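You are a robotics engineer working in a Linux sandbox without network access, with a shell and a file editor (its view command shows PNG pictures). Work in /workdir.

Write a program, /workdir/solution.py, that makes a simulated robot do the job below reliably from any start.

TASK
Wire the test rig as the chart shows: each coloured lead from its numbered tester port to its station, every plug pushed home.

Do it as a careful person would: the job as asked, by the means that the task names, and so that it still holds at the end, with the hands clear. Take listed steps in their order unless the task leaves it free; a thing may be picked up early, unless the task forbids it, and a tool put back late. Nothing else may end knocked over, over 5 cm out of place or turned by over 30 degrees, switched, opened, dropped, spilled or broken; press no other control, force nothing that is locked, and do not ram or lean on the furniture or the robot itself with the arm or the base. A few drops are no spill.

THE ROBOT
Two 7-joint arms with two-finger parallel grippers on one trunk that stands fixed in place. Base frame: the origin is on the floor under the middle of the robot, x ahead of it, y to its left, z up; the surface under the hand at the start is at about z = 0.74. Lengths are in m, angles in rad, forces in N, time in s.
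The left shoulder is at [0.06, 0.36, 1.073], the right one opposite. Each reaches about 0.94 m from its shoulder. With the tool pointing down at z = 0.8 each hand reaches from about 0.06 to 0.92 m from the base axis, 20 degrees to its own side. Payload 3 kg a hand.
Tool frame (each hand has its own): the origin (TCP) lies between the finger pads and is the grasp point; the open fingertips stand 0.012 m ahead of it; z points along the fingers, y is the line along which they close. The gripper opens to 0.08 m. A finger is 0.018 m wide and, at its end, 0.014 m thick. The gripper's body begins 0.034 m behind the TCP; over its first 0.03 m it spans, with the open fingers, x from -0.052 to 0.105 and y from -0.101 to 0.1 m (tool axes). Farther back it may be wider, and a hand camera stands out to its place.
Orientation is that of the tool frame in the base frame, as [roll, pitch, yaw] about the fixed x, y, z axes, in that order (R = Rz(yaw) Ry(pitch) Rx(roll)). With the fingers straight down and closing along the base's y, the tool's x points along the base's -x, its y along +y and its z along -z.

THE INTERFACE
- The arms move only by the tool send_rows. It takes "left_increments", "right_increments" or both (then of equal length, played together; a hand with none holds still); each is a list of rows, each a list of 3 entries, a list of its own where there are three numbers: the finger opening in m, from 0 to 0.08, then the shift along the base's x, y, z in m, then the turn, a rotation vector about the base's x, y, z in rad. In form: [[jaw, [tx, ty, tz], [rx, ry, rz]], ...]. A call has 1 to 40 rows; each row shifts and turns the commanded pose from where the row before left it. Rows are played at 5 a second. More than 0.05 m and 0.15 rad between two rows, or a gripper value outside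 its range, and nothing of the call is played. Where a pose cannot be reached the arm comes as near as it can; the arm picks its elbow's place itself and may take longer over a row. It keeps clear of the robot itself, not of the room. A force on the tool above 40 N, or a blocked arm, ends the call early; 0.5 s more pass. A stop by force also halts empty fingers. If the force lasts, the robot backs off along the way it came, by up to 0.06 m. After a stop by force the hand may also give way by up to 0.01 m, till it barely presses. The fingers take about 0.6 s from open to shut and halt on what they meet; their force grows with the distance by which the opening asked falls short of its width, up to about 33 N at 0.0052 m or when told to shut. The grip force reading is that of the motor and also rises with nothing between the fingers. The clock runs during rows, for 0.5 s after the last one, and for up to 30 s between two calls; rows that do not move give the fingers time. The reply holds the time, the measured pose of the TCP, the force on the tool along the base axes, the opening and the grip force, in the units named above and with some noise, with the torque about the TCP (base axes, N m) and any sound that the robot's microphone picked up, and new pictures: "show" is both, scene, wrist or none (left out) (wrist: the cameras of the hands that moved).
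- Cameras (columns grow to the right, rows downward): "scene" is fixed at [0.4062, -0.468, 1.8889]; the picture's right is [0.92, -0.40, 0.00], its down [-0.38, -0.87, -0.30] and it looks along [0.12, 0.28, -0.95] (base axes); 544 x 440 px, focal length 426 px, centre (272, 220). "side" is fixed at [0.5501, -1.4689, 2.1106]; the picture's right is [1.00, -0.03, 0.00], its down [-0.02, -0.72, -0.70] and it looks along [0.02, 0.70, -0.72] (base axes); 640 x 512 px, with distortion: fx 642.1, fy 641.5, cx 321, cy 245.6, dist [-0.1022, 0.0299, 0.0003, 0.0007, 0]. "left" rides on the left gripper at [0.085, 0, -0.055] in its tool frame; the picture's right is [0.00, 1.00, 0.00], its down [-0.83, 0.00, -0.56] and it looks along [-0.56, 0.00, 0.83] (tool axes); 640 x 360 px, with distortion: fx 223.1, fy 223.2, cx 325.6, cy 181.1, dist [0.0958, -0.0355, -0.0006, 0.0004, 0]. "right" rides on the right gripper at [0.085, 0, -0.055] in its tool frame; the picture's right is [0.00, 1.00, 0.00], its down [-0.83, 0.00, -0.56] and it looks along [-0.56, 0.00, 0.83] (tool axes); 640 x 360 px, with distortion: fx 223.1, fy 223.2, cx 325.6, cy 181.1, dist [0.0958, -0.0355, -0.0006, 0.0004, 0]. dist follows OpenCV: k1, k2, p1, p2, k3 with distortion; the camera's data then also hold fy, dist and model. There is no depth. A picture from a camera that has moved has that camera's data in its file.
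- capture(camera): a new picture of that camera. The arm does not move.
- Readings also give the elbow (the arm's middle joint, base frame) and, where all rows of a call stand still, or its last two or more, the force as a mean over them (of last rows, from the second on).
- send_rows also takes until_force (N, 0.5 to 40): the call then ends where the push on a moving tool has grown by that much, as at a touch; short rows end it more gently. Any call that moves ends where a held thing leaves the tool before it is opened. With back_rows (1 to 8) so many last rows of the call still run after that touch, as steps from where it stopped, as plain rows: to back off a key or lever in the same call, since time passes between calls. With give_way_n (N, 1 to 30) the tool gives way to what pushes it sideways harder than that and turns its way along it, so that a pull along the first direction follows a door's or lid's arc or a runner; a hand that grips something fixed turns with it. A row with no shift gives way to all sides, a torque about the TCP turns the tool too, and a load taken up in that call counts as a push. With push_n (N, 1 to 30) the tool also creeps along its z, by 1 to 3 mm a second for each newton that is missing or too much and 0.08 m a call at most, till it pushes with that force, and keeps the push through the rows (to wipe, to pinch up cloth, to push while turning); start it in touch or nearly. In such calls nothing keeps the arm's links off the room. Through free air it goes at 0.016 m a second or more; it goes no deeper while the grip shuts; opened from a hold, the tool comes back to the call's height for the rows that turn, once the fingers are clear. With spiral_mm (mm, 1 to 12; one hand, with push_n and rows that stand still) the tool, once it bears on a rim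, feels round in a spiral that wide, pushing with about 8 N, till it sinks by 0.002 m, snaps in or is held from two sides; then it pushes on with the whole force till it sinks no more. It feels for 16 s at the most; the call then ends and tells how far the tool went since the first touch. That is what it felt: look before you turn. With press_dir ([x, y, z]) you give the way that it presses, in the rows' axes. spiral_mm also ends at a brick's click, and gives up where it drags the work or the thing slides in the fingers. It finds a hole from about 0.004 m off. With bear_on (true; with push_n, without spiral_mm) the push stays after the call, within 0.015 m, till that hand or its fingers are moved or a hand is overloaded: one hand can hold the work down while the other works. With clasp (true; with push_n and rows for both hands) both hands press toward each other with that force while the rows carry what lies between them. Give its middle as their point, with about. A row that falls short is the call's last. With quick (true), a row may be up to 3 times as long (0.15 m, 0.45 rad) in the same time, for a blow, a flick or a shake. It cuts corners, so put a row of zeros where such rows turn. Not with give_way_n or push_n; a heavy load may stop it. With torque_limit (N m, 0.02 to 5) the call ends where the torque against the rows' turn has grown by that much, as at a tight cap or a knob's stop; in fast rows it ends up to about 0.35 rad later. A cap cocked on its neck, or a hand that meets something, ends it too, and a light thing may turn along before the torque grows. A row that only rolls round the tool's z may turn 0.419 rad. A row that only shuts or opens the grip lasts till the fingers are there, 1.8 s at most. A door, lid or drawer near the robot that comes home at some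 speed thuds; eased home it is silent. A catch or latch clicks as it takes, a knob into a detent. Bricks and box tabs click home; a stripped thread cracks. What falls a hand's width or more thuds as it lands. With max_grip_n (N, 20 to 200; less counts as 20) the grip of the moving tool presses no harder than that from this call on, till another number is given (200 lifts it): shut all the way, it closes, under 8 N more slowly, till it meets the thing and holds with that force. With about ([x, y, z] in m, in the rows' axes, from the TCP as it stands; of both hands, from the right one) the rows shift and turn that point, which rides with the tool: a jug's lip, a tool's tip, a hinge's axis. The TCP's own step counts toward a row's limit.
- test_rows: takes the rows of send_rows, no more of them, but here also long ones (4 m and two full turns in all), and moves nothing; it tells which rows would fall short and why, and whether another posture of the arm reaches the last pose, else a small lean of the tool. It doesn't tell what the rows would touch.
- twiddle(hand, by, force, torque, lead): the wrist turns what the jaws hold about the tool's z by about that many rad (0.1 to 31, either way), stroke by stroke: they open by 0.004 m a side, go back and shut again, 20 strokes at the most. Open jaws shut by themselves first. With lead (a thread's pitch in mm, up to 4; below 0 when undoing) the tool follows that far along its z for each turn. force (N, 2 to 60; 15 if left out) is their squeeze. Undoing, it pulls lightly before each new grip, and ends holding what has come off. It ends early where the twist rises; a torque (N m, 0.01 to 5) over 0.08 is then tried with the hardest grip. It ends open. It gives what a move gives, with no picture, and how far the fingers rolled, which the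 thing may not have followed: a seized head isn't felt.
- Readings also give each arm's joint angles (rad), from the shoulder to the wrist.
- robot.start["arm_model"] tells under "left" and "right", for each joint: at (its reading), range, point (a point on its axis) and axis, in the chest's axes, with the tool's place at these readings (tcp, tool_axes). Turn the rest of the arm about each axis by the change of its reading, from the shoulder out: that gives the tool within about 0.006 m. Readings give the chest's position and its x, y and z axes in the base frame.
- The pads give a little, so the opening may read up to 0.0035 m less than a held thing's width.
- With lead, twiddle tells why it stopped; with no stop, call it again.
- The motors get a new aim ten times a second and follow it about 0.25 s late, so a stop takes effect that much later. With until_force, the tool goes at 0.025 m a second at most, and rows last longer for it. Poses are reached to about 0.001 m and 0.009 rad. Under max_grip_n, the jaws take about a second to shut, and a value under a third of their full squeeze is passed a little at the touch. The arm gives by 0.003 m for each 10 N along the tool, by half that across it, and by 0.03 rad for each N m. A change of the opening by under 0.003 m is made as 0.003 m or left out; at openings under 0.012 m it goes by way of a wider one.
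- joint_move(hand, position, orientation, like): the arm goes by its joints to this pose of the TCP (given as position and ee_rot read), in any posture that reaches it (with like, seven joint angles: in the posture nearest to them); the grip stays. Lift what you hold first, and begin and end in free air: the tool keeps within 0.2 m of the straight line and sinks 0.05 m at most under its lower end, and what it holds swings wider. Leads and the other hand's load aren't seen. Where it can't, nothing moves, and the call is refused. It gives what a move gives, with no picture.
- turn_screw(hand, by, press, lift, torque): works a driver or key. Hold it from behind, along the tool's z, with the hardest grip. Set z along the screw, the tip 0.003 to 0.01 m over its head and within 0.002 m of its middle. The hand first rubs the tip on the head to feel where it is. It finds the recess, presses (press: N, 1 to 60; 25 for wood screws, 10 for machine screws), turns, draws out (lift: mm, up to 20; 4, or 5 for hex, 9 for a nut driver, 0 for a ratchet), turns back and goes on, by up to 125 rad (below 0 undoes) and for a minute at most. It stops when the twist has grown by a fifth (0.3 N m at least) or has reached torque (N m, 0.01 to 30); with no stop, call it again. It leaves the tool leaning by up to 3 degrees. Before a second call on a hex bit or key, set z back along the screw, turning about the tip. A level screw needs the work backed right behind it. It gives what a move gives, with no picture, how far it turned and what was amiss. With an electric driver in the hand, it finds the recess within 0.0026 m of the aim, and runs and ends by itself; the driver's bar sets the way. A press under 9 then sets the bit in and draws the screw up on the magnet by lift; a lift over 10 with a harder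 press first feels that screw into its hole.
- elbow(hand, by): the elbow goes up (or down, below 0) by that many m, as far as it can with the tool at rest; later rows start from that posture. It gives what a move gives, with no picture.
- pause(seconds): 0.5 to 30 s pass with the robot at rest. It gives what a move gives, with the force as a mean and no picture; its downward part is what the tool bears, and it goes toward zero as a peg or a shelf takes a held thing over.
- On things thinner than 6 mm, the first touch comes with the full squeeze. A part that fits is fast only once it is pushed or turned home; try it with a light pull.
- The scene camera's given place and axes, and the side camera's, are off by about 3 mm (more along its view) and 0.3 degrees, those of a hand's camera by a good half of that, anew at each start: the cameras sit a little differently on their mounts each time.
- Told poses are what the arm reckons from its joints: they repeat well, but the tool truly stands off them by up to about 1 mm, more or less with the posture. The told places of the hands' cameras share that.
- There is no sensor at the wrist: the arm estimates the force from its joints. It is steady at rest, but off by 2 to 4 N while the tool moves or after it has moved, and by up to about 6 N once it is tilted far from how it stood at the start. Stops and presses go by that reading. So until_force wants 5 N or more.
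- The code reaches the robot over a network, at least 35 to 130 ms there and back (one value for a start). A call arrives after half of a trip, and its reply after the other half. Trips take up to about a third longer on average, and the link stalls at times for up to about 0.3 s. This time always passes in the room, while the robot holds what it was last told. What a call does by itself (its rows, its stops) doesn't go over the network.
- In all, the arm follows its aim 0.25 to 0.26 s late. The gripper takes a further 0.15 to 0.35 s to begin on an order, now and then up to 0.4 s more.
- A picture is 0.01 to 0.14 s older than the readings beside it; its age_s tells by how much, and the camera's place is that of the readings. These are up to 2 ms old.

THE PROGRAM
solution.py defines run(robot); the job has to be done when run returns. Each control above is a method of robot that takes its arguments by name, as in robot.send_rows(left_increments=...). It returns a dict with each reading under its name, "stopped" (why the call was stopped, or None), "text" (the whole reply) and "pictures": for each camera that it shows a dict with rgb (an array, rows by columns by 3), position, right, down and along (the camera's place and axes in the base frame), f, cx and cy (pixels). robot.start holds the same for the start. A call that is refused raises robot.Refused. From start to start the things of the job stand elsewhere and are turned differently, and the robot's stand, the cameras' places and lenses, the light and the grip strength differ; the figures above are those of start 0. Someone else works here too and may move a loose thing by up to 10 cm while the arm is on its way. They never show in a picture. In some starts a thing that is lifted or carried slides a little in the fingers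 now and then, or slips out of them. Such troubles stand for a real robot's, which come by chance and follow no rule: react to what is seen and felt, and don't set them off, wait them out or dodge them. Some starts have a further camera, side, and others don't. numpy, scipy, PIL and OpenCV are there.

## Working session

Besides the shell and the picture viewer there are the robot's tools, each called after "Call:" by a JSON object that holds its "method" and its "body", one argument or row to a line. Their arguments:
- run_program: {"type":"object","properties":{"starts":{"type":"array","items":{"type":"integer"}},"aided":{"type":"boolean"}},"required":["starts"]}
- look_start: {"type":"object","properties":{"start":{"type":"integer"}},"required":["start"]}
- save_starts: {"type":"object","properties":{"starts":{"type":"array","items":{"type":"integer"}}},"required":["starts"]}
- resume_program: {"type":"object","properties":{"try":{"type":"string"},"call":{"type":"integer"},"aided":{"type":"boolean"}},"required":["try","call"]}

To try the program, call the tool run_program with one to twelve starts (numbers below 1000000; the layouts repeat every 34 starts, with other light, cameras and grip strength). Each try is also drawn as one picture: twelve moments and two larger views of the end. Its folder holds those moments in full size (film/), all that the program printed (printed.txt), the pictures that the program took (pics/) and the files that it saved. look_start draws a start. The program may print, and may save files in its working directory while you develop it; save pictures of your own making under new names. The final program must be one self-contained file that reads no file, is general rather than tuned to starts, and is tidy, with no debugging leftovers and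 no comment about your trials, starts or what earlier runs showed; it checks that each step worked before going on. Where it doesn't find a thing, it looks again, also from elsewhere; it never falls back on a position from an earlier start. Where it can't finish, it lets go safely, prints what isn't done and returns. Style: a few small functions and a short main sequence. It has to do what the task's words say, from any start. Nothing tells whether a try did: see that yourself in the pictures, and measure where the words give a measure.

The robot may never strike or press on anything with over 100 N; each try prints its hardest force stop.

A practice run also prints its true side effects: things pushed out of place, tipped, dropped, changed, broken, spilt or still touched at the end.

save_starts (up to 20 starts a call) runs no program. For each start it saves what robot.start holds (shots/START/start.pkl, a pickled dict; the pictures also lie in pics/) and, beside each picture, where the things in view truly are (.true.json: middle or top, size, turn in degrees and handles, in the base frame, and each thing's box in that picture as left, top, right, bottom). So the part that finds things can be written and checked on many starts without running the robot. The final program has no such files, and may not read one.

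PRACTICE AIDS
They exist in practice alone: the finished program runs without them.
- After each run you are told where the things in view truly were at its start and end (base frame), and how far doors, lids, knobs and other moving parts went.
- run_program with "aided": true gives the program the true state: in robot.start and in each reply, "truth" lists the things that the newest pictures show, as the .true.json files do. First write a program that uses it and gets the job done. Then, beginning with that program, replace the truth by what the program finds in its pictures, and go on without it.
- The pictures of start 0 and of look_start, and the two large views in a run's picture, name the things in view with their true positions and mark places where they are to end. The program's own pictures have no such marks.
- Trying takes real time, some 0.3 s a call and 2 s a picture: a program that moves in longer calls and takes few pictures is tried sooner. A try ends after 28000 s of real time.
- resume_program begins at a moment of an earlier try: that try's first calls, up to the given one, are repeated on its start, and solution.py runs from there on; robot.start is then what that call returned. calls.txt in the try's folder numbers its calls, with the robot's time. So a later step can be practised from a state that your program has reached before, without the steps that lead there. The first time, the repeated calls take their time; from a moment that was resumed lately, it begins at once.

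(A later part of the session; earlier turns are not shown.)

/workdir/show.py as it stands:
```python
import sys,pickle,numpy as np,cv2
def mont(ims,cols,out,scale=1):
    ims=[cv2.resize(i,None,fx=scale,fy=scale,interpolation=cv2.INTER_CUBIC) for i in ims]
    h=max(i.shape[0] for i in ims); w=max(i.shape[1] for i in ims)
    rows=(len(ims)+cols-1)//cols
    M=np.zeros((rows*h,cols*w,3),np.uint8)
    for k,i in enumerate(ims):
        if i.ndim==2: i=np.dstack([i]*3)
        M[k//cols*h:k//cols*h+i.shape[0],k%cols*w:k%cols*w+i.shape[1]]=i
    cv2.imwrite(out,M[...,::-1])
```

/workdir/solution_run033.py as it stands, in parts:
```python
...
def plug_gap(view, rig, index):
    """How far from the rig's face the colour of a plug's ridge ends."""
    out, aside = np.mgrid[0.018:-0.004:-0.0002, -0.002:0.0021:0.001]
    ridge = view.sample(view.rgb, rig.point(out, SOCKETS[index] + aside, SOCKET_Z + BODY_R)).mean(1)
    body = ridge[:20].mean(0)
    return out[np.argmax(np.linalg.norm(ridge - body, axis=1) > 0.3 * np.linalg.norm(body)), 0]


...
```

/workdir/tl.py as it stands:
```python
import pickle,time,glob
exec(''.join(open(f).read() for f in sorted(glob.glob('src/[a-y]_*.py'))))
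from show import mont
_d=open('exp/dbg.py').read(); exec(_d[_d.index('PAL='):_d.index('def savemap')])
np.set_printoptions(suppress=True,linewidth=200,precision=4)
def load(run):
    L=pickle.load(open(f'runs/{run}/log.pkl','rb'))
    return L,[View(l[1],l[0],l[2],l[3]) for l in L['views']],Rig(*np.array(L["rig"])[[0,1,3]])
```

Call:
{"method": "run_program", "body": {
  "starts": [200,201,202,203,204,205,206,207,208,209,210,211]
}}

```text
start 200: the program ran to its end; ended at 2071 s after 1190 calls; force stops 0; side effects: none; picture: runs/033_start200/film.png
truly, at the start (base frame, m): red lead middle [0.466, -0.237, 0.743]; red plug middle [0.421, -0.05, 0.747], turned 19.0 degrees; red plug middle [0.51, -0.423, 0.747], turned -173.0 degrees; white lead middle [0.537, -0.297, 0.743]; white plug middle [0.544, -0.105, 0.747], turned 2.0 degrees; white plug middle [0.529, -0.489, 0.747], turned 169.0 degrees; blue lead middle [0.48, 0.163, 0.743]; blue plug middle [0.467, 0.354, 0.747], turned 11.0 degrees; blue plug middle [0.492, -0.029, 0.747], turned 172.0 degrees; green lead middle [0.614, -0.325, 0.743]; green plug middle [0.612, -0.133, 0.747], turned 4.0 degrees; green plug middle [0.614, -0.516, 0.747], turned 172.0 degrees; orange lead middle [0.699, -0.32, 0.743]; orange plug middle [0.69, -0.128, 0.747], turned 6.0 degrees; orange plug middle [0.706, -0.511, 0.747], turned 175.0 degrees; yellow lead middle [0.556, 0.23, 0.743]
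truly, at the end (base frame, m): red lead middle [0.616, 0.153, 0.758]; red plug middle [0.71, 0.22, 0.78], turned -73.0 degrees; red plug middle [0.71, 0.079, 0.78], turned 94.0 degrees; white lead middle [0.631, 0.167, 0.762]; white plug middle [0.71, 0.29, 0.78], turned -104.0 degrees; white plug middle [0.71, 0.04, 0.78], turned -87.0 degrees; blue lead middle [0.615, 0.079, 0.758]; blue plug middle [0.71, 0.0, 0.78], turned 88.0 degrees; blue plug middle [0.71, 0.15, 0.78], turned -91.0 degrees; green lead middle [0.637, -0.171, 0.757]; green plug middle [0.71, -0.04, 0.78], turned -93.0 degrees; green plug middle [0.71, -0.3, 0.78], turned -90.0 degrees; orange lead middle [0.615, -0.158, 0.758]; orange plug middle [0.71, -0.08, 0.78], turned -90.0 degrees; orange plug middle [0.71, -0.23, 0.78], turned -40.0 degrees; yellow lead middle [0.632, -0.247, 0.759]
All leads are wired as the chart shows.

start 201: the program ran to its end; ended at 1807 s after 1059 calls; force stops 0; side effects: none; picture: runs/033_start201/film.png
truly, at the start (base frame, m): red lead middle [0.447, -0.316, 0.743]; red plug middle [0.432, -0.125, 0.747], turned 10.0 degrees; red plug middle [0.46, -0.507, 0.747], turned 178.0 degrees; white lead middle [0.544, -0.376, 0.743]; white plug middle [0.528, -0.185, 0.747], turned 9.0 degrees; white plug middle [0.559, -0.567, 0.747], turned 176.0 degrees; blue lead middle [0.62, 0.085, 0.743]; blue plug middle [0.569, 0.27, 0.747], turned 20.0 degrees; blue plug middle [0.669, -0.101, 0.747], turned -172.0 degrees; green lead middle [0.603, -0.385, 0.743]; green plug middle [0.595, -0.193, 0.747], turned 6.0 degrees; green plug middle [0.61, -0.576, 0.747], turned 174.0 degrees; orange lead middle [0.665, -0.39, 0.743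]; orange plug middle [0.644, -0.199, 0.747], turned 10.0 degrees; orange plug middle [0.685, -0.581, 0.747], turned 179.0 degrees; yellow lead middle [0.466, 0.013, 0.743]
truly, at the end (base frame, m): red lead middle [0.614, 0.051, 0.757]; red plug middle [0.71, 0.12, 0.78], turned -90.0 degrees; red plug middle [0.71, -0.02, 0.78], turned -106.0 degrees; white lead middle [0.634, 0.065, 0.756]; white plug middle [0.71, 0.19, 0.78], turned -79.0 degrees; white plug middle [0.71, -0.06, 0.78], turned -46.0 degrees; blue lead middle [0.615, -0.02, 0.758]; blue plug middle [0.71, -0.1, 0.78], turned 93.0 degrees; blue plug middle [0.71, 0.05, 0.78], turned -68.0 degrees; green lead middle [0.634, -0.272, 0.763]; green plug middle [0.71, -0.14, 0.78], turned -94.0 degrees; green plug middle [0.71, -0.4, 0.78], turned -91.0 degrees; orange lead middle [0.614, -0.257, 0.76]; orange plug middle [0.709, -0.18, 0.781], turned -96.0 degrees; orange plug middle [0.709, -0.33, 0.781], turned -47.0 degrees; yellow lead middle [0.635, -0.348, 0.758]
All leads are wired as the chart shows.

start 202: the program ran to its end; ended at 1790 s after 1036 calls; force stops 0; side effects: none; picture: runs/033_start202/film.png
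truly, at the start (base frame, m): red lead middle [0.517, -0.214, 0.743]; red plug middle [0.536, -0.024, 0.747], turned 0.0 degrees; red plug middle [0.497, -0.405, 0.747], turned 168.0 degrees; white lead middle [0.563, -0.191, 0.743]; white plug middle [0.591, -0.001, 0.747], turned -5.0 degrees; white plug middle [0.534, -0.381, 0.747], turned 163.0 degrees; blue lead middle [0.608, 0.3, 0.743]; blue plug middle [0.607, 0.491, 0.747], turned 7.0 degrees; blue plug middle [0.609, 0.108, 0.747], turned 168.0 degrees; green lead middle [0.714, -0.292, 0.743]; green plug middle [0.651, -0.111, 0.747], turned 23.0 degrees; green plug middle [0.775, -0.474, 0.747], turned -170.0 degrees; orange lead middle [0.607, -0.207, 0.743]; orange plug middle [0.627, -0.016, 0.747], turned -3.0 degrees; orange plug middle [0.585, -0.398, 0.747], turned 166.0 degrees; yellow lead middle [0.663, 0.182, 0.743]
truly, at the end (base frame, m): red lead middle [0.664, 0.199, 0.757]; red plug middle [0.76, 0.27, 0.78], turned -87.0 degrees; red plug middle [0.76, 0.13, 0.78], turned -87.0 degrees; white lead middle [0.683, 0.216, 0.757]; white plug middle [0.76, 0.34, 0.78], turned 58.0 degrees; white plug middle [0.76, 0.09, 0.78], turned -92.0 degrees; blue lead middle [0.664, 0.127, 0.76]; blue plug middle [0.76, 0.2, 0.78], turned 79.0 degrees; blue plug middle [0.76, 0.05, 0.78], turned 67.0 degrees; green lead middle [0.685, -0.12, 0.761]; green plug middle [0.76, 0.01, 0.78], turned -89.0 degrees; green plug middle [0.76, -0.25, 0.78], turned 87.0 degrees; orange lead middle [0.666, -0.11, 0.756]; orange plug middle [0.76, -0.18, 0.78], turned -89.0 degrees; orange plug middle [0.76, -0.03, 0.78], turned 93.0 degrees; yellow lead middle [0.682, -0.197, 0.757]
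Not done: the leads red, white

start 203: the program ran to its end; ended at 1830 s after 1072 calls; force stops 0; side effects: none; picture: runs/033_start203/film.png
truly, at the start (base frame, m): red lead middle [0.46, -0.183, 0.743]; red plug middle [0.506, 0.003, 0.747], turned -8.0 degrees; red plug middle [0.413, -0.369, 0.747], turned 160.0 degrees; white lead middle [0.683, -0.357, 0.743]; white plug middle [0.73, -0.173, 0.747], turned 173.0 degrees; white plug middle [0.66, -0.544, 0.747], turned -175.0 degrees; blue lead middle [0.697, 0.291, 0.743]; blue plug middle [0.673, 0.481, 0.747], turned 12.0 degrees; blue plug middle [0.718, 0.1, 0.747], turned 13.0 degrees; green lead middle [0.61, -0.25, 0.743]; green plug middle [0.586, -0.06, 0.747], turned 11.0 degrees; green plug middle [0.632, -0.441, 0.747], turned -179.0 degrees; orange lead middle [0.687, -0.263, 0.744]; orange plug middle [0.69, -0.073, 0.747], turned -166.0 degrees; orange plug middle [0.696, -0.453, 0.747], turned -9.0 degrees; yellow lead middle [0.573, 0.21, 0.743]
truly, at the end (base frame, m): red lead middle [0.665, 0.15, 0.757]; red plug middle [0.76, 0.22, 0.78], turned -124.0 degrees; red plug middle [0.76, 0.08, 0.78], turned -88.0 degrees; white lead middle [0.683, 0.167, 0.763]; white plug middle [0.76, 0.04, 0.78], turned 90.0 degrees; white plug middle [0.76, 0.29, 0.78], turned 138.0 degrees; blue lead middle [0.664, 0.077, 0.761]; blue plug middle [0.76, 0.15, 0.78], turned -132.0 degrees; blue plug middle [0.76, 0.0, 0.781], turned -64.0 degrees; green lead middle [0.687, -0.175, 0.76]; green plug middle [0.76, -0.3, 0.78], turned -82.0 degrees; green plug middle [0.76, -0.04, 0.78], turned 90.0 degrees; orange lead middle [0.665, -0.147, 0.76]; orange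 plug middle [0.76, -0.23, 0.78], turned -95.0 degrees; orange plug middle [0.76, -0.08, 0.78], turned -98.0 degrees; yellow lead middle [0.684, -0.246, 0.756]
All leads are wired as the chart shows.

start 204: the program ran to its end; ended at 1717 s after 1004 calls; force stops 0; side effects: none; picture: runs/033_start204/film.png
truly, at the start (base frame, m): red lead middle [0.471, -0.27, 0.743]; red plug middle [0.481, -0.078, 0.747], turned 3.0 degrees; red plug middle [0.46, -0.461, 0.747], turned 171.0 degrees; white lead middle [0.53, -0.407, 0.743]; white plug middle [0.56, -0.217, 0.747], turned -5.0 degrees; white plug middle [0.499, -0.596, 0.747], turned 162.0 degrees; blue lead middle [0.589, 0.14, 0.743]; blue plug middle [0.586, 0.331, 0.747], turned 8.0 degrees; blue plug middle [0.591, -0.052, 0.747], turned 169.0 degrees; green lead middle [0.62, -0.454, 0.743]; green plug middle [0.626, -0.262, 0.747], turned 2.0 degrees; green plug middle [0.613, -0.645, 0.747], turned 170.0 degrees; orange lead middle [0.639, -0.351, 0.743]; orange plug middle [0.646, -0.159, 0.747], turned 1.0 degrees; orange plug middle [0.63, -0.542, 0.747], turned 170.0 degrees; yellow lead middle [0.502, 0.008, 0.743]
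truly, at the end (base frame, m): red lead middle [0.614, 0.05, 0.758]; red plug middle [0.71, 0.12, 0.78], turned -108.0 degrees; red plug middle [0.71, -0.02, 0.78], turned 68.0 degrees; white lead middle [0.635, 0.067, 0.758]; white plug middle [0.71, -0.06, 0.78], turned 91.0 degrees; white plug middle [0.71, 0.19, 0.78], turned 121.0 degrees; blue lead middle [0.615, -0.026, 0.756]; blue plug middle [0.71, 0.05, 0.779], turned -25.0 degrees; blue plug middle [0.71, -0.1, 0.781], turned -81.0 degrees; green lead middle [0.639, -0.273, 0.758]; green plug middle [0.709, -0.4, 0.781], turned -100.0 degrees; green plug middle [0.71, -0.14, 0.78], turned 84.0 degrees; orange lead middle [0.614, -0.261, 0.759]; orange plug middle [0.709, -0.33, 0.781], turned -90.0 degrees; orange plug middle [0.709, -0.18, 0.781], turned -88.0 degrees; yellow lead middle [0.635, -0.349, 0.759]
All leads are wired as the chart shows.

start 205: the program ran to its end; ended at 2411 s after 1424 calls; force stops 0; side effects: none; picture: runs/033_start205/film.png
truly, at the start (base frame, m): red lead middle [0.527, -0.241, 0.743]; red plug middle [0.484, -0.055, 0.747], turned 19.0 degrees; red plug middle [0.57, -0.428, 0.747], turned -173.0 degrees; white lead middle [0.717, -0.203, 0.743]; white plug middle [0.706, -0.012, 0.747], turned 15.0 degrees; white plug middle [0.74, -0.394, 0.747], turned 174.0 degrees; blue lead middle [0.617, 0.15, 0.743]; blue plug middle [0.608, 0.341, 0.747], turned 9.0 degrees; blue plug middle [0.624, -0.042, 0.747], turned 170.0 degrees; green lead middle [0.646, -0.31, 0.743]; green plug middle [0.645, -0.119, 0.747], turned 4.0 degrees; green plug middle [0.646, -0.502, 0.747], turned 172.0 degrees; orange lead middle [0.729, -0.388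, 0.744]; orange plug middle [0.724, -0.196, 0.747], turned 3.0 degrees; orange plug middle [0.741, -0.58, 0.747], turned 177.0 degrees; yellow lead middle [0.518, 0.124, 0.743]
truly, at the end (base frame, m): red lead middle [0.666, 0.102, 0.756]; red plug middle [0.76, 0.03, 0.781], turned 105.0 degrees; red plug middle [0.76, 0.169, 0.78], turned -80.0 degrees; white lead middle [0.684, 0.117, 0.756]; white plug middle [0.76, 0.24, 0.78], turned 106.0 degrees; white plug middle [0.76, -0.01, 0.781], turned -85.0 degrees; blue lead middle [0.665, 0.028, 0.757]; blue plug middle [0.76, -0.05, 0.781], turned 95.0 degrees; blue plug middle [0.76, 0.1, 0.78], turned -164.0 degrees; green lead middle [0.684, -0.221, 0.764]; green plug middle [0.76, -0.09, 0.78], turned -88.0 degrees; green plug middle [0.76, -0.35, 0.78], turned 91.0 degrees; orange lead middle [0.665, -0.205, 0.756]; orange plug middle [0.76, -0.13, 0.78], turned -89.0 degrees; orange plug middle [0.76, -0.28, 0.78], turned -94.0 degrees; yellow lead middle [0.683, -0.297, 0.757]
Not done: the leads red

start 206: the program ran to its end; ended at 1694 s after 996 calls; force stops 0; side effects: none; picture: runs/033_start206/film.png
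truly, at the start (base frame, m): red lead middle [0.533, -0.266, 0.743]; red plug middle [0.496, -0.078, 0.747], turned 16.0 degrees; red plug middle [0.568, -0.455, 0.747], turned -175.0 degrees; white lead middle [0.612, -0.351, 0.743]; white plug middle [0.604, -0.159, 0.747], turned 6.0 degrees; white plug middle [0.619, -0.543, 0.747], turned 174.0 degrees; blue lead middle [0.632, 0.232, 0.743]; blue plug middle [0.637, 0.424, 0.747], turned 5.0 degrees; blue plug middle [0.625, 0.041, 0.747], turned 166.0 degrees; green lead middle [0.692, -0.326, 0.743]; green plug middle [0.648, -0.139, 0.747], turned 7.0 degrees; green plug middle [0.737, -0.512, 0.747], turned -159.0 degrees; orange lead middle [0.704, -0.301, 0.748]; orange plug middle [0.702, -0.11, 0.747], turned -180.0 degrees; orange plug middle [0.707, -0.492, 0.747], turned -3.0 degrees; yellow lead middle [0.537, 0.169, 0.744]
truly, at the end (base frame, m): red lead middle [0.664, 0.153, 0.759]; red plug middle [0.76, 0.08, 0.78], turned 92.0 degrees; red plug middle [0.76, 0.22, 0.78], turned 150.0 degrees; white lead middle [0.688, 0.169, 0.759]; white plug middle [0.76, 0.04, 0.78], turned -90.0 degrees; white plug middle [0.76, 0.29, 0.78], turned -90.0 degrees; blue lead middle [0.666, 0.079, 0.756]; blue plug middle [0.76, 0.0, 0.78], turned 88.0 degrees; blue plug middle [0.76, 0.15, 0.78], turned -89.0 degrees; green lead middle [0.686, -0.173, 0.757]; green plug middle [0.76, -0.04, 0.78], turned -91.0 degrees; green plug middle [0.76, -0.3, 0.78], turned -84.0 degrees; orange lead middle [0.666, -0.152, 0.759]; orange plug middle [0.76, -0.23, 0.78], turned 90.0 degrees; orange plug middle [0.76, -0.08, 0.78], turned -113.0 degrees; yellow lead middle [0.684, -0.247, 0.763]
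All leads are wired as the chart shows.

start 207: the program ran to its end; ended at 1937 s after 1074 calls; force stops 0; side effects: none; picture: runs/033_start207/film.png
truly, at the start (base frame, m): red lead middle [0.438, -0.212, 0.743]; red plug middle [0.448, -0.02, 0.747], turned 2.0 degrees; red plug middle [0.426, -0.403, 0.747], turned 171.0 degrees; white lead middle [0.54, -0.259, 0.743]; white plug middle [0.564, -0.069, 0.747], turned -3.0 degrees; white plug middle [0.515, -0.45, 0.747], turned 164.0 degrees; blue lead middle [0.69, 0.215, 0.743]; blue plug middle [0.682, 0.406, 0.747], turned 8.0 degrees; blue plug middle [0.696, 0.023, 0.747], turned 175.0 degrees; green lead middle [0.706, -0.336, 0.743]; green plug middle [0.683, -0.146, 0.747], turned 11.0 degrees; green plug middle [0.728, -0.527, 0.747], turned 178.0 degrees; orange lead middle [0.6, -0.153, 0.743]; orange plug middle [0.569, 0.036, 0.747], turned 13.0 degrees; orange plug middle [0.63, -0.343, 0.747], turned -178.0 degrees; yellow lead middle [0.477, 0.274, 0.743]
truly, at the end (base frame, m): red lead middle [0.618, 0.183, 0.756]; red plug middle [0.71, 0.27, 0.78], turned -106.0 degrees; red plug middle [0.71, 0.13, 0.78], turned -88.0 degrees; white lead middle [0.632, 0.216, 0.761]; white plug middle [0.71, 0.34, 0.78], turned 82.0 degrees; white plug middle [0.71, 0.09, 0.78], turned -90.0 degrees; blue lead middle [0.615, 0.13, 0.757]; blue plug middle [0.71, 0.2, 0.78], turned 138.0 degrees; blue plug middle [0.71, 0.05, 0.78], turned -89.0 degrees; green lead middle [0.639, -0.122, 0.758]; green plug middle [0.71, -0.25, 0.78], turned -114.0 degrees; green plug middle [0.71, 0.01, 0.78], turned 87.0 degrees; orange lead middle [0.615, -0.11, 0.759];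 orange plug middle [0.71, -0.18, 0.78], turned -92.0 degrees; orange plug middle [0.71, -0.03, 0.78], turned 87.0 degrees; yellow lead middle [0.632, -0.196, 0.759]
All leads are wired as the chart shows.

start 208: the program ran to its end; ended at 1834 s after 1005 calls; force stops 0; side effects: none; picture: runs/033_start208/film.png
truly, at the start (base frame, m): red lead middle [0.476, -0.18, 0.743]; red plug middle [0.493, 0.011, 0.747], turned 0.0 degrees; red plug middle [0.457, -0.371, 0.747], turned 169.0 degrees; white lead middle [0.711, -0.338, 0.743]; white plug middle [0.727, -0.146, 0.747], turned -1.0 degrees; white plug middle [0.694, -0.529, 0.747], turned 167.0 degrees; blue lead middle [0.555, 0.174, 0.743]; blue plug middle [0.488, 0.354, 0.747], turned -158.0 degrees; blue plug middle [0.61, -0.009, 0.747], turned -158.0 degrees; green lead middle [0.662, -0.206, 0.743]; green plug middle [0.655, -0.014, 0.747], turned 6.0 degrees; green plug middle [0.667, -0.397, 0.747], turned 173.0 degrees; orange lead middle [0.741, -0.273, 0.743]; orange plug middle [0.733, -0.081, 0.747], turned 6.0 degrees; orange plug middle [0.748, -0.464, 0.747], turned 175.0 degrees; yellow lead middle [0.566, 0.27, 0.743]
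truly, at the end (base frame, m): red lead middle [0.664, 0.199, 0.756]; red plug middle [0.76, 0.27, 0.78], turned 18.0 degrees; red plug middle [0.76, 0.13, 0.78], turned -101.0 degrees; white lead middle [0.683, 0.216, 0.763]; white plug middle [0.76, 0.09, 0.78], turned 88.0 degrees; white plug middle [0.76, 0.339, 0.78], turned -82.0 degrees; blue lead middle [0.665, 0.129, 0.758]; blue plug middle [0.76, 0.05, 0.78], turned 92.0 degrees; blue plug middle [0.76, 0.2, 0.78], turned -88.0 degrees; green lead middle [0.688, -0.123, 0.76]; green plug middle [0.76, -0.25, 0.78], turned -73.0 degrees; green plug middle [0.759, 0.01, 0.781], turned 86.0 degrees; orange lead middle [0.665, -0.109, 0.759]; orange plug middle [0.76, -0.18, 0.78], turned 90.0 degrees; orange plug middle [0.76, -0.03, 0.78], turned 90.0 degrees; yellow lead middle [0.683, -0.196, 0.756]
All leads are wired as the chart shows.

start 209: the program ran to its end; ended at 1797 s after 1026 calls; force stops 0; side effects: none; picture: runs/033_start209/film.png
truly, at the start (base frame, m): red lead middle [0.425, -0.291, 0.743]; red plug middle [0.375, -0.106, 0.747], turned 21.0 degrees; red plug middle [0.475, -0.476, 0.747], turned -171.0 degrees; white lead middle [0.52, -0.357, 0.743]; white plug middle [0.484, -0.168, 0.747], turned 15.0 degrees; white plug middle [0.554, -0.545, 0.747], turned -178.0 degrees; blue lead middle [0.636, 0.231, 0.743]; blue plug middle [0.694, 0.414, 0.747], turned -11.0 degrees; blue plug middle [0.577, 0.049, 0.747], turned 150.0 degrees; green lead middle [0.571, -0.349, 0.743]; green plug middle [0.533, -0.161, 0.747], turned 15.0 degrees; green plug middle [0.606, -0.538, 0.747], turned -177.0 degrees; orange lead middle [0.676, -0.398,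 0.743]; orange plug middle [0.647, -0.209, 0.747], turned 12.0 degrees; orange plug middle [0.704, -0.588, 0.747], turned -179.0 degrees; yellow lead middle [0.425, 0.035, 0.743]
truly, at the end (base frame, m): red lead middle [0.614, 0.102, 0.757]; red plug middle [0.71, 0.17, 0.78], turned -90.0 degrees; red plug middle [0.71, 0.03, 0.78], turned -92.0 degrees; white lead middle [0.632, 0.116, 0.757]; white plug middle [0.71, 0.24, 0.78], turned -65.0 degrees; white plug middle [0.71, -0.01, 0.779], turned -95.0 degrees; blue lead middle [0.615, 0.029, 0.759]; blue plug middle [0.71, -0.05, 0.78], turned 92.0 degrees; blue plug middle [0.71, 0.1, 0.78], turned 157.0 degrees; green lead middle [0.634, -0.223, 0.764]; green plug middle [0.71, -0.09, 0.78], turned 91.0 degrees; green plug middle [0.71, -0.35, 0.78], turned -61.0 degrees; orange lead middle [0.616, -0.216, 0.757]; orange plug middle [0.71, -0.28, 0.78], turned -142.0 degrees; orange plug middle [0.71, -0.13, 0.78], turned 90.0 degrees; yellow lead middle [0.635, -0.298, 0.758]
All leads are wired as the chart shows.

start 210: the program ran to its end; ended at 2058 s after 1219 calls; force stops 0; side effects: none; picture: runs/033_start210/film.png
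truly, at the start (base frame, m): red lead middle [0.617, -0.469, 0.743]; red plug middle [0.625, -0.277, 0.747], turned 9.0 degrees; red plug middle [0.633, -0.661, 0.747], turned 173.0 degrees; white lead middle [0.621, -0.421, 0.746]; white plug middle [0.676, -0.237, 0.747], turned -13.0 degrees; white plug middle [0.584, -0.609, 0.747], turned 165.0 degrees; blue lead middle [0.526, 0.151, 0.743]; blue plug middle [0.47, 0.335, 0.747], turned 13.0 degrees; blue plug middle [0.58, -0.033, 0.747], turned -162.0 degrees; green lead middle [0.657, -0.253, 0.743]; green plug middle [0.693, -0.065, 0.747], turned -8.0 degrees; green plug middle [0.619, -0.441, 0.747], turned -7.0 degrees; orange lead middle [0.66, -0.328, 0.744]; orange plug middle [0.674, -0.136, 0.747], turned -172.0 degrees; orange plug middle [0.661, -0.519, 0.747], turned 177.0 degrees; yellow lead middle [0.518, 0.111, 0.744]
truly, at the end (base frame, m): red lead middle [0.614, 0.104, 0.757]; red plug middle [0.71, 0.03, 0.78], turned -98.0 degrees; red plug middle [0.71, 0.17, 0.78], turned 96.0 degrees; white lead middle [0.63, 0.114, 0.763]; white plug middle [0.71, 0.24, 0.78], turned 90.0 degrees; white plug middle [0.71, -0.01, 0.78], turned -115.0 degrees; blue lead middle [0.616, 0.03, 0.757]; blue plug middle [0.71, -0.05, 0.78], turned 90.0 degrees; blue plug middle [0.71, 0.1, 0.78], turned -61.0 degrees; green lead middle [0.636, -0.225, 0.766]; green plug middle [0.71, -0.35, 0.78], turned -90.0 degrees; green plug middle [0.71, -0.09, 0.78], turned 64.0 degrees; orange lead middle [0.615, -0.21, 0.758]; orange plug middle [0.71, -0.13, 0.78], turned 76.0 degrees; orange plug middle [0.71, -0.28, 0.78], turned 91.0 degrees; yellow lead middle [0.635, -0.298, 0.758]
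All leads are wired as the chart shows.

start 211: the program ran to its end; ended at 2211 s after 1279 calls; force stops 0; side effects: none; picture: runs/033_start211/film.png
truly, at the start (base frame, m): red lead middle [0.393, -0.17, 0.743]; red plug middle [0.421, 0.02, 0.747], turned -3.0 degrees; red plug middle [0.365, -0.36, 0.747], turned 166.0 degrees; white lead middle [0.633, -0.385, 0.745]; white plug middle [0.687, -0.202, 0.747], turned 157.0 degrees; white plug middle [0.592, -0.571, 0.747], turned -15.0 degrees; blue lead middle [0.7, 0.296, 0.743]; blue plug middle [0.735, 0.484, 0.747], turned -6.0 degrees; blue plug middle [0.669, 0.106, 0.747], turned 21.0 degrees; green lead middle [0.629, -0.223, 0.746]; green plug middle [0.579, -0.04, 0.747], turned 17.0 degrees; green plug middle [0.681, -0.406, 0.747], turned -152.0 degrees; orange lead middle [0.637, -0.315, 0.745]; orange plug middle [0.641, -0.126, 0.747], turned -180.0 degrees; orange plug middle [0.639, -0.506, 0.747], turned 0.0 degrees; yellow lead middle [0.519, 0.13, 0.743]
truly, at the end (base frame, m): red lead middle [0.615, 0.154, 0.756]; red plug middle [0.71, 0.08, 0.78], turned 97.0 degrees; red plug middle [0.71, 0.22, 0.78], turned -41.0 degrees; white lead middle [0.631, 0.166, 0.761]; white plug middle [0.71, 0.29, 0.78], turned 64.0 degrees; white plug middle [0.71, 0.04, 0.779], turned -98.0 degrees; blue lead middle [0.616, 0.081, 0.759]; blue plug middle [0.71, 0.0, 0.78], turned 91.0 degrees; blue plug middle [0.71, 0.15, 0.78], turned -82.0 degrees; green lead middle [0.647, -0.167, 0.768]; green plug middle [0.71, -0.3, 0.78], turned -91.0 degrees; green plug middle [0.71, -0.04, 0.781], turned -67.0 degrees; orange lead middle [0.616, -0.155, 0.756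]; orange plug middle [0.71, -0.08, 0.78], turned -98.0 degrees; orange plug middle [0.71, -0.23, 0.78], turned 88.0 degrees; yellow lead middle [0.635, -0.249, 0.758]
Trying anew: something lies under the fingers
All leads are wired as the chart shows.
```

```bash
cd /workdir; cat t21.py cl.py; python t21.py $(cd runs; ls -d 033_*); ls runs/033_start202/pics | tail -40 | tr '\n' ' '
```

```text
# close-ups of the last check picture of every socket, from a clean run's pics; sockets left to right
from cl import *
import sys
rows=[]
for run in sys.argv[1:]:
    V=cload(run); rig=crig(V); ims=[]; gaps=[]
    for i in np.argsort(-SOCKETS):
        c=[v for v in V if abs(rig.local(v.position)[1]-SOCKETS[i])<0.008 and abs(rig.local(v.position)[2]-0.224)<0.012 and abs(rig.local(v.position)[0]-0.147)<0.012]
        if not c: ims.append(np.zeros((150,110,3),np.uint8)); continue
        v=c[-1]; o,a=np.mgrid[-0.012:0.048:0.0004,0.022:-0.022:-0.0004]
        im=v.sample(v.rgb,rig.point(o,SOCKETS[i]+a,SOCKET_Z+BODY_R)).copy()[:150,:110]; g=plug_gap(v,rig,i); gaps.append(g*1e3)
        cv2.putText(im,'%.1f'%(g*1e3),(2,145),0,.4,(255,255,0)); ims.append(im)
    im=np.hstack(ims); cv2.putText(im,run[9:],(2,14),0,.5,(255,0,255),2); rows.append(im); print(run,np.round(gaps,1))
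cv2.imwrite('v/a.png',np.vstack(rows)[...,::-1])
# load a clean run's pictures as views
from tl import *
import json,os,re
def cload(run):
    out=[]
    for f in sorted(glob.glob(f'runs/{run}/pics/*.png'),key=lambda f:int(os.path.basename(f).split('_')[0])):
        n,h=os.path.basename(f)[:-4].split('_')
        if h not in('left','right') or int(n)==0: continue
        d=json.load(open(f[:-4]+'.json')); d['rgb']=cv2.imread(f)[...,::-1].copy()
        v=View(d,h); v.n=int(n); out.append(v)
    return out
def crig(V):
    rig=rough_rig(V[:2])
    rings=[(v,i,find_ring(v,rig,i,0.012)) for v in V[2:8] for i in range(14)]
    rings=[r for r in rings if r[2] is not None]
    rig,m=fit_rig(rig,rings,[])
    for v in V: v.remount(m[v.hand])
    return rig
def surveys(V,rig):
    S=[];i=0
    hi=[abs(rig.local(v.position)[2]-0.453)<0.02 for v in V]
    while i<len(V)-3:
        if all(hi[i:i+4]) and [v.hand for v in V[i:i+4]]==['left','left','right','right']: S.append(V[i:i+4]); i+=4
        else: i+=1
    return S
033_start200 [ 0.6  0.8  0.8  0.2 -0.4 -0.6 -0.   0.4  0.4 -0.4  0.4 -0.   0.2 -0. ]
033_start201 [-0.2  0.6  0.4  0.4  0.2  0.2 -0.4  0.4 -0.  -1.2 -0.   0.2  0.6  0.8]
033_start202 [2.  2.  1.8 1.6 1.4 1.4 0.6 2.2 1.2 0.8 1.4 1.6 1.4 2. ]
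033_start203 [ 0.6  0.2  0.2  0.4  0.2 -0.  -1.4 -1.2 -1.  -1.8 -0.2 -0.6 -0.6 -0.2]
033_start204 [ 0.6  0.8  1.2  0.8  0.6  0.4 -0.4  0.4  0.2 -0.4  0.4  1.   0.6  0.8]
033_start205 [ 1.4  2.   1.   1.   0.8 -0.4 -0.2  0.2  0.8 -1.   0.4  0.4  0.4  0.6]
033_start206 [ 0.6  1.   0.6  0.4  0.2  0.2 -1.4 -0.6 -0.4 -1.2 -0.  -0.   0.4  0.4]
033_start207 [-0.6 -0.4 -0.2 -0.8 -1.2 -1.2 -0.4  0.4  0.6 -0.   1.2  0.8  1.   0.6]
033_start208 [ 1.   1.2  1.2  2.   1.   0.6 -0.4  0.2  0.2 -1.2 -0.  -0.2 -0.2  0.2]
033_start209 [ 2.   2.   2.2  1.8  1.8  1.2 -0.   0.4  1.  -0.2  0.8  1.2  1.4  1.2]
033_start210 [2.  2.  2.2 1.8 2.2 1.6 0.8 1.2 1.  0.8 1.8 1.8 1.4 1.4]
033_start211 [ 0.2 -0.   0.2  0.4  0.2 -0.8 -0.2  0.4  0.4 -0.6  0.8  0.6  0.8  1. ]
815_right.json 815_right.png 821_right.json 821_right.png 823_right.json 823_right.png 857_left.json 857_left.png 859_left.json 859_left.png 863_right.json 863_right.png 865_right.json 865_right.png 871_right.json 871_right.png 873_right.json 873_right.png 914_left.json 914_left.png 916_left.json 916_left.png 920_right.json 920_right.png 922_right.json 922_right.png 928_right.json 928_right.png 930_right.json 930_right.png 965_left.json 965_left.png 984_left.json 984_left.png 988_left.json 988_left.png 992_left.json 992_left.png 996_left.json 996_left.png 
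```

View /workdir/v/a.png

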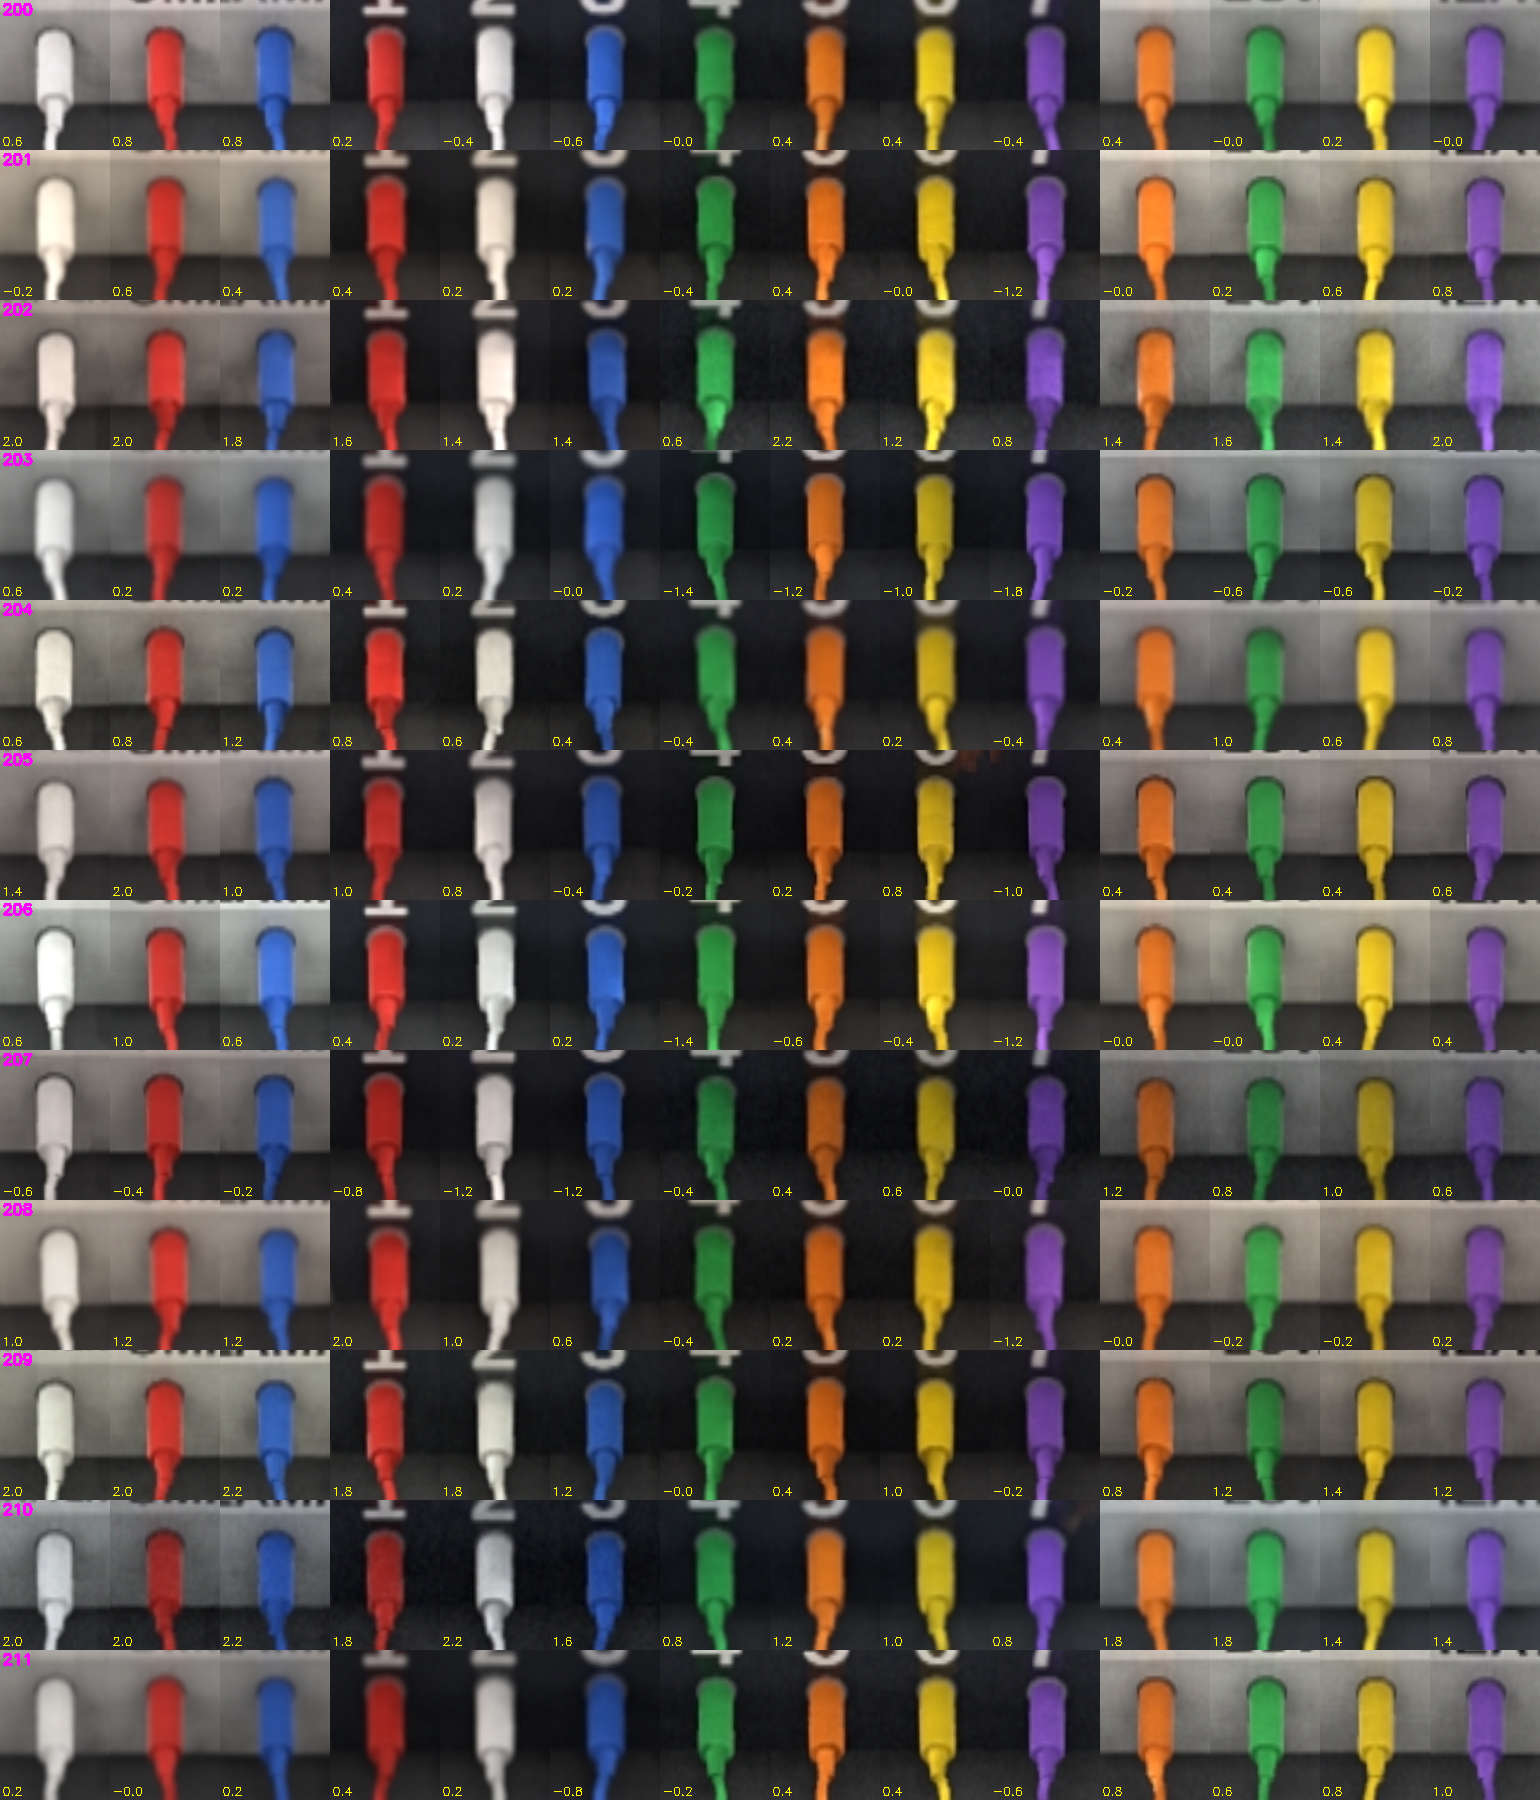

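```bash
cd /workdir; cat > t22.py <<'E'
exec(open('tl.py').read())
import sys
dev=[];ab=[]
for run in sorted(os.path.basename(d) for d in glob.glob('runs/0[123]*') if os.path.exists(d+'/log.pkl')):
    try: L,V,rig=load(run)
    except Exception as e: continue
    if len(L.get('states',[]))<14: continue
    n=len(L['states']); first=n-14-(sum(s!='home' for _,_,s in L['states'][-15:]))
    G={}
    for k,index,s in L['states'][max(first,0):]: G.setdefault(V[k].hand,[]).append((index,plug_gap(V[k],rig,index)*1e3))
    for h,g in G.items():
        a=np.array([x for _,x in g]); m=np.median(a); dev+=list(a-m); ab+=list(a)
        if (a-m).max()>1.5 or a.max()>2.4: print(run,h,round(m,1),np.round(a,1))
dev=np.array(dev);ab=np.array(ab); print(len(dev),np.percentile(dev,[1,50,95,99,100]),np.percentile(ab,[1,50,95,99,100]))
E
sed -i '1i import os' t22.py; python t22.py; grep -n "plug_state" src/*.py exp/dbg.py
```

```text
016_start0 left 3.3 [3.8 3.2 3.6 3.2 3.4 2.6]
016_start0 right 2.9 [2.2 3.2 3.  3.4 2.6 2.8 3.  2. ]
016_start1 left 1.5 [1.4 2.2 3.2 1.  1.6 1.4]
016_start2 right 1.9 [1.  2.2 1.8 1.4 2.6 2.  2.  1.4]
016_start4 left 2.7 [2.8 2.6 2.4 3.  3.  2. ]
016_start4 right 2.4 [1.2 3.  2.4 1.8 2.6 2.4 2.6 1. ]
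016_start7 left 2.5 [2.2 2.6 3.  2.2 3.2 2.4]
016_start7 right 2.1 [2.4 1.6 1.4 2.8 1.8 3.  1.8 3.2]
016_start8 right 2.5 [2.6 1.2 3.2 3.  3.  2.  2.4 1. ]
019_start10 left 0.9 [ 0.8  0.8  0.6  1.   0.2  2.8 11.8 10.6]
019_start10 right 0.4 [-0.6  0.4  0.4 -0.   0.6  0.4  0.6 -0.8 10.2 11.8]
019_start11 left 2.0 [ 1.6  1.8  0.8  3.  13.   5.   2. ]
019_start11 right 1.2 [ 0.2  1.   1.4  0.6  1.6  1.2  1.2 -0.2  4.   1.2 13.2]
019_start12 left 1.4 [ 0.8  1.  -0.   4.   0.6 12.   6.4  1.8]
019_start12 right 0.5 [-0.2  1.2  1.   0.6  0.4  0.2 -1.2 -1.2  3.4 12.4]
019_start13 left 1.2 [ 0.4  1.2  1.  -0.2  1.8 12.   7.2]
019_start13 right 0.6 [-0.  -0.4  0.6  0.6  0.6  0.6 -0.  -0.6  3.2 -0.2 12.2]
019_start14 left 1.0 [ 0.8  0.2  1.4  0.6  1.   4.6  0.4 12.2  7. ]
019_start14 right 1.6 [ 1.   1.4  1.6  1.8  1.6  1.6  1.8 -0.  11.4 11.6]
019_start5 left 1.6 [1.4 1.4 0.4 2.  4.2 1.2 4.  1.8]
019_start5 right 0.8 [ 0.4 -0.2  0.8  1.   0.6  1.2  0.8 -0.2  9.8 12. ]
019_start7 left 0.2 [-0.  -0.4  0.2 -0.   2.2 13.  10.4]
019_start7 right 1.2 [ 0.4  1.4  1.2  1.   1.2  0.8  1.8  0.6  4.   1.  12.2]
019_start9 left 1.8 [1.2 1.8 0.4 2.2 2.8 1.8]
019_start9 right 0.6 [-0.4  0.6  0.6  0.6  0.6  0.4  1.2  0.2 10.6 11.2]
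020_start15 right -0.4 [-1.6 -0.4 -1.  -0.4  1.  -0.4  1.4 -2. ]
020_start23 right 0.4 [-0.6  0.4  0.4  0.2  0.2  0.2  0.6  3.4  1.6]
021_start45 right 0.4 [-0.4  1.   1.8 -0.4  1.8 -0.2  2.  -2. ]
022_start46 left 1.4 [1.2 2.6 1.4 1.4 1.2 1.4 0.6]
022_start50 right -0.2 [-1.2 -1.8 -0.6 -0.  -0.2 -0.   0.2  2.8 -0.8]
022_start71 left 1.8 [1.8 3.6 2.4 1.6 2.2 1.8 1. ]
032_start66 left 1.8 [1.8 1.8 1.  1.6 1.8 3.8 1.2]
876 [-1.6    0.     1.4   10.925 12.8  ] [-1.45  0.6   3.2  12.   13.2 ]
src/e_survey.py:103:def plug_state(arm, rig, index):
src/h_plan.py:188:    if plug_state(arm, job.rig, index) == "missing":
src/z_main.py:29:            state = plug_state(arm, job.rig, index)
src/z_main.py:32:                state = plug_state(arm, job.rig, index)
exp/dbg.py:83:_ps=plug_state
exp/dbg.py:84:def plug_state(arm,rig,index):
```

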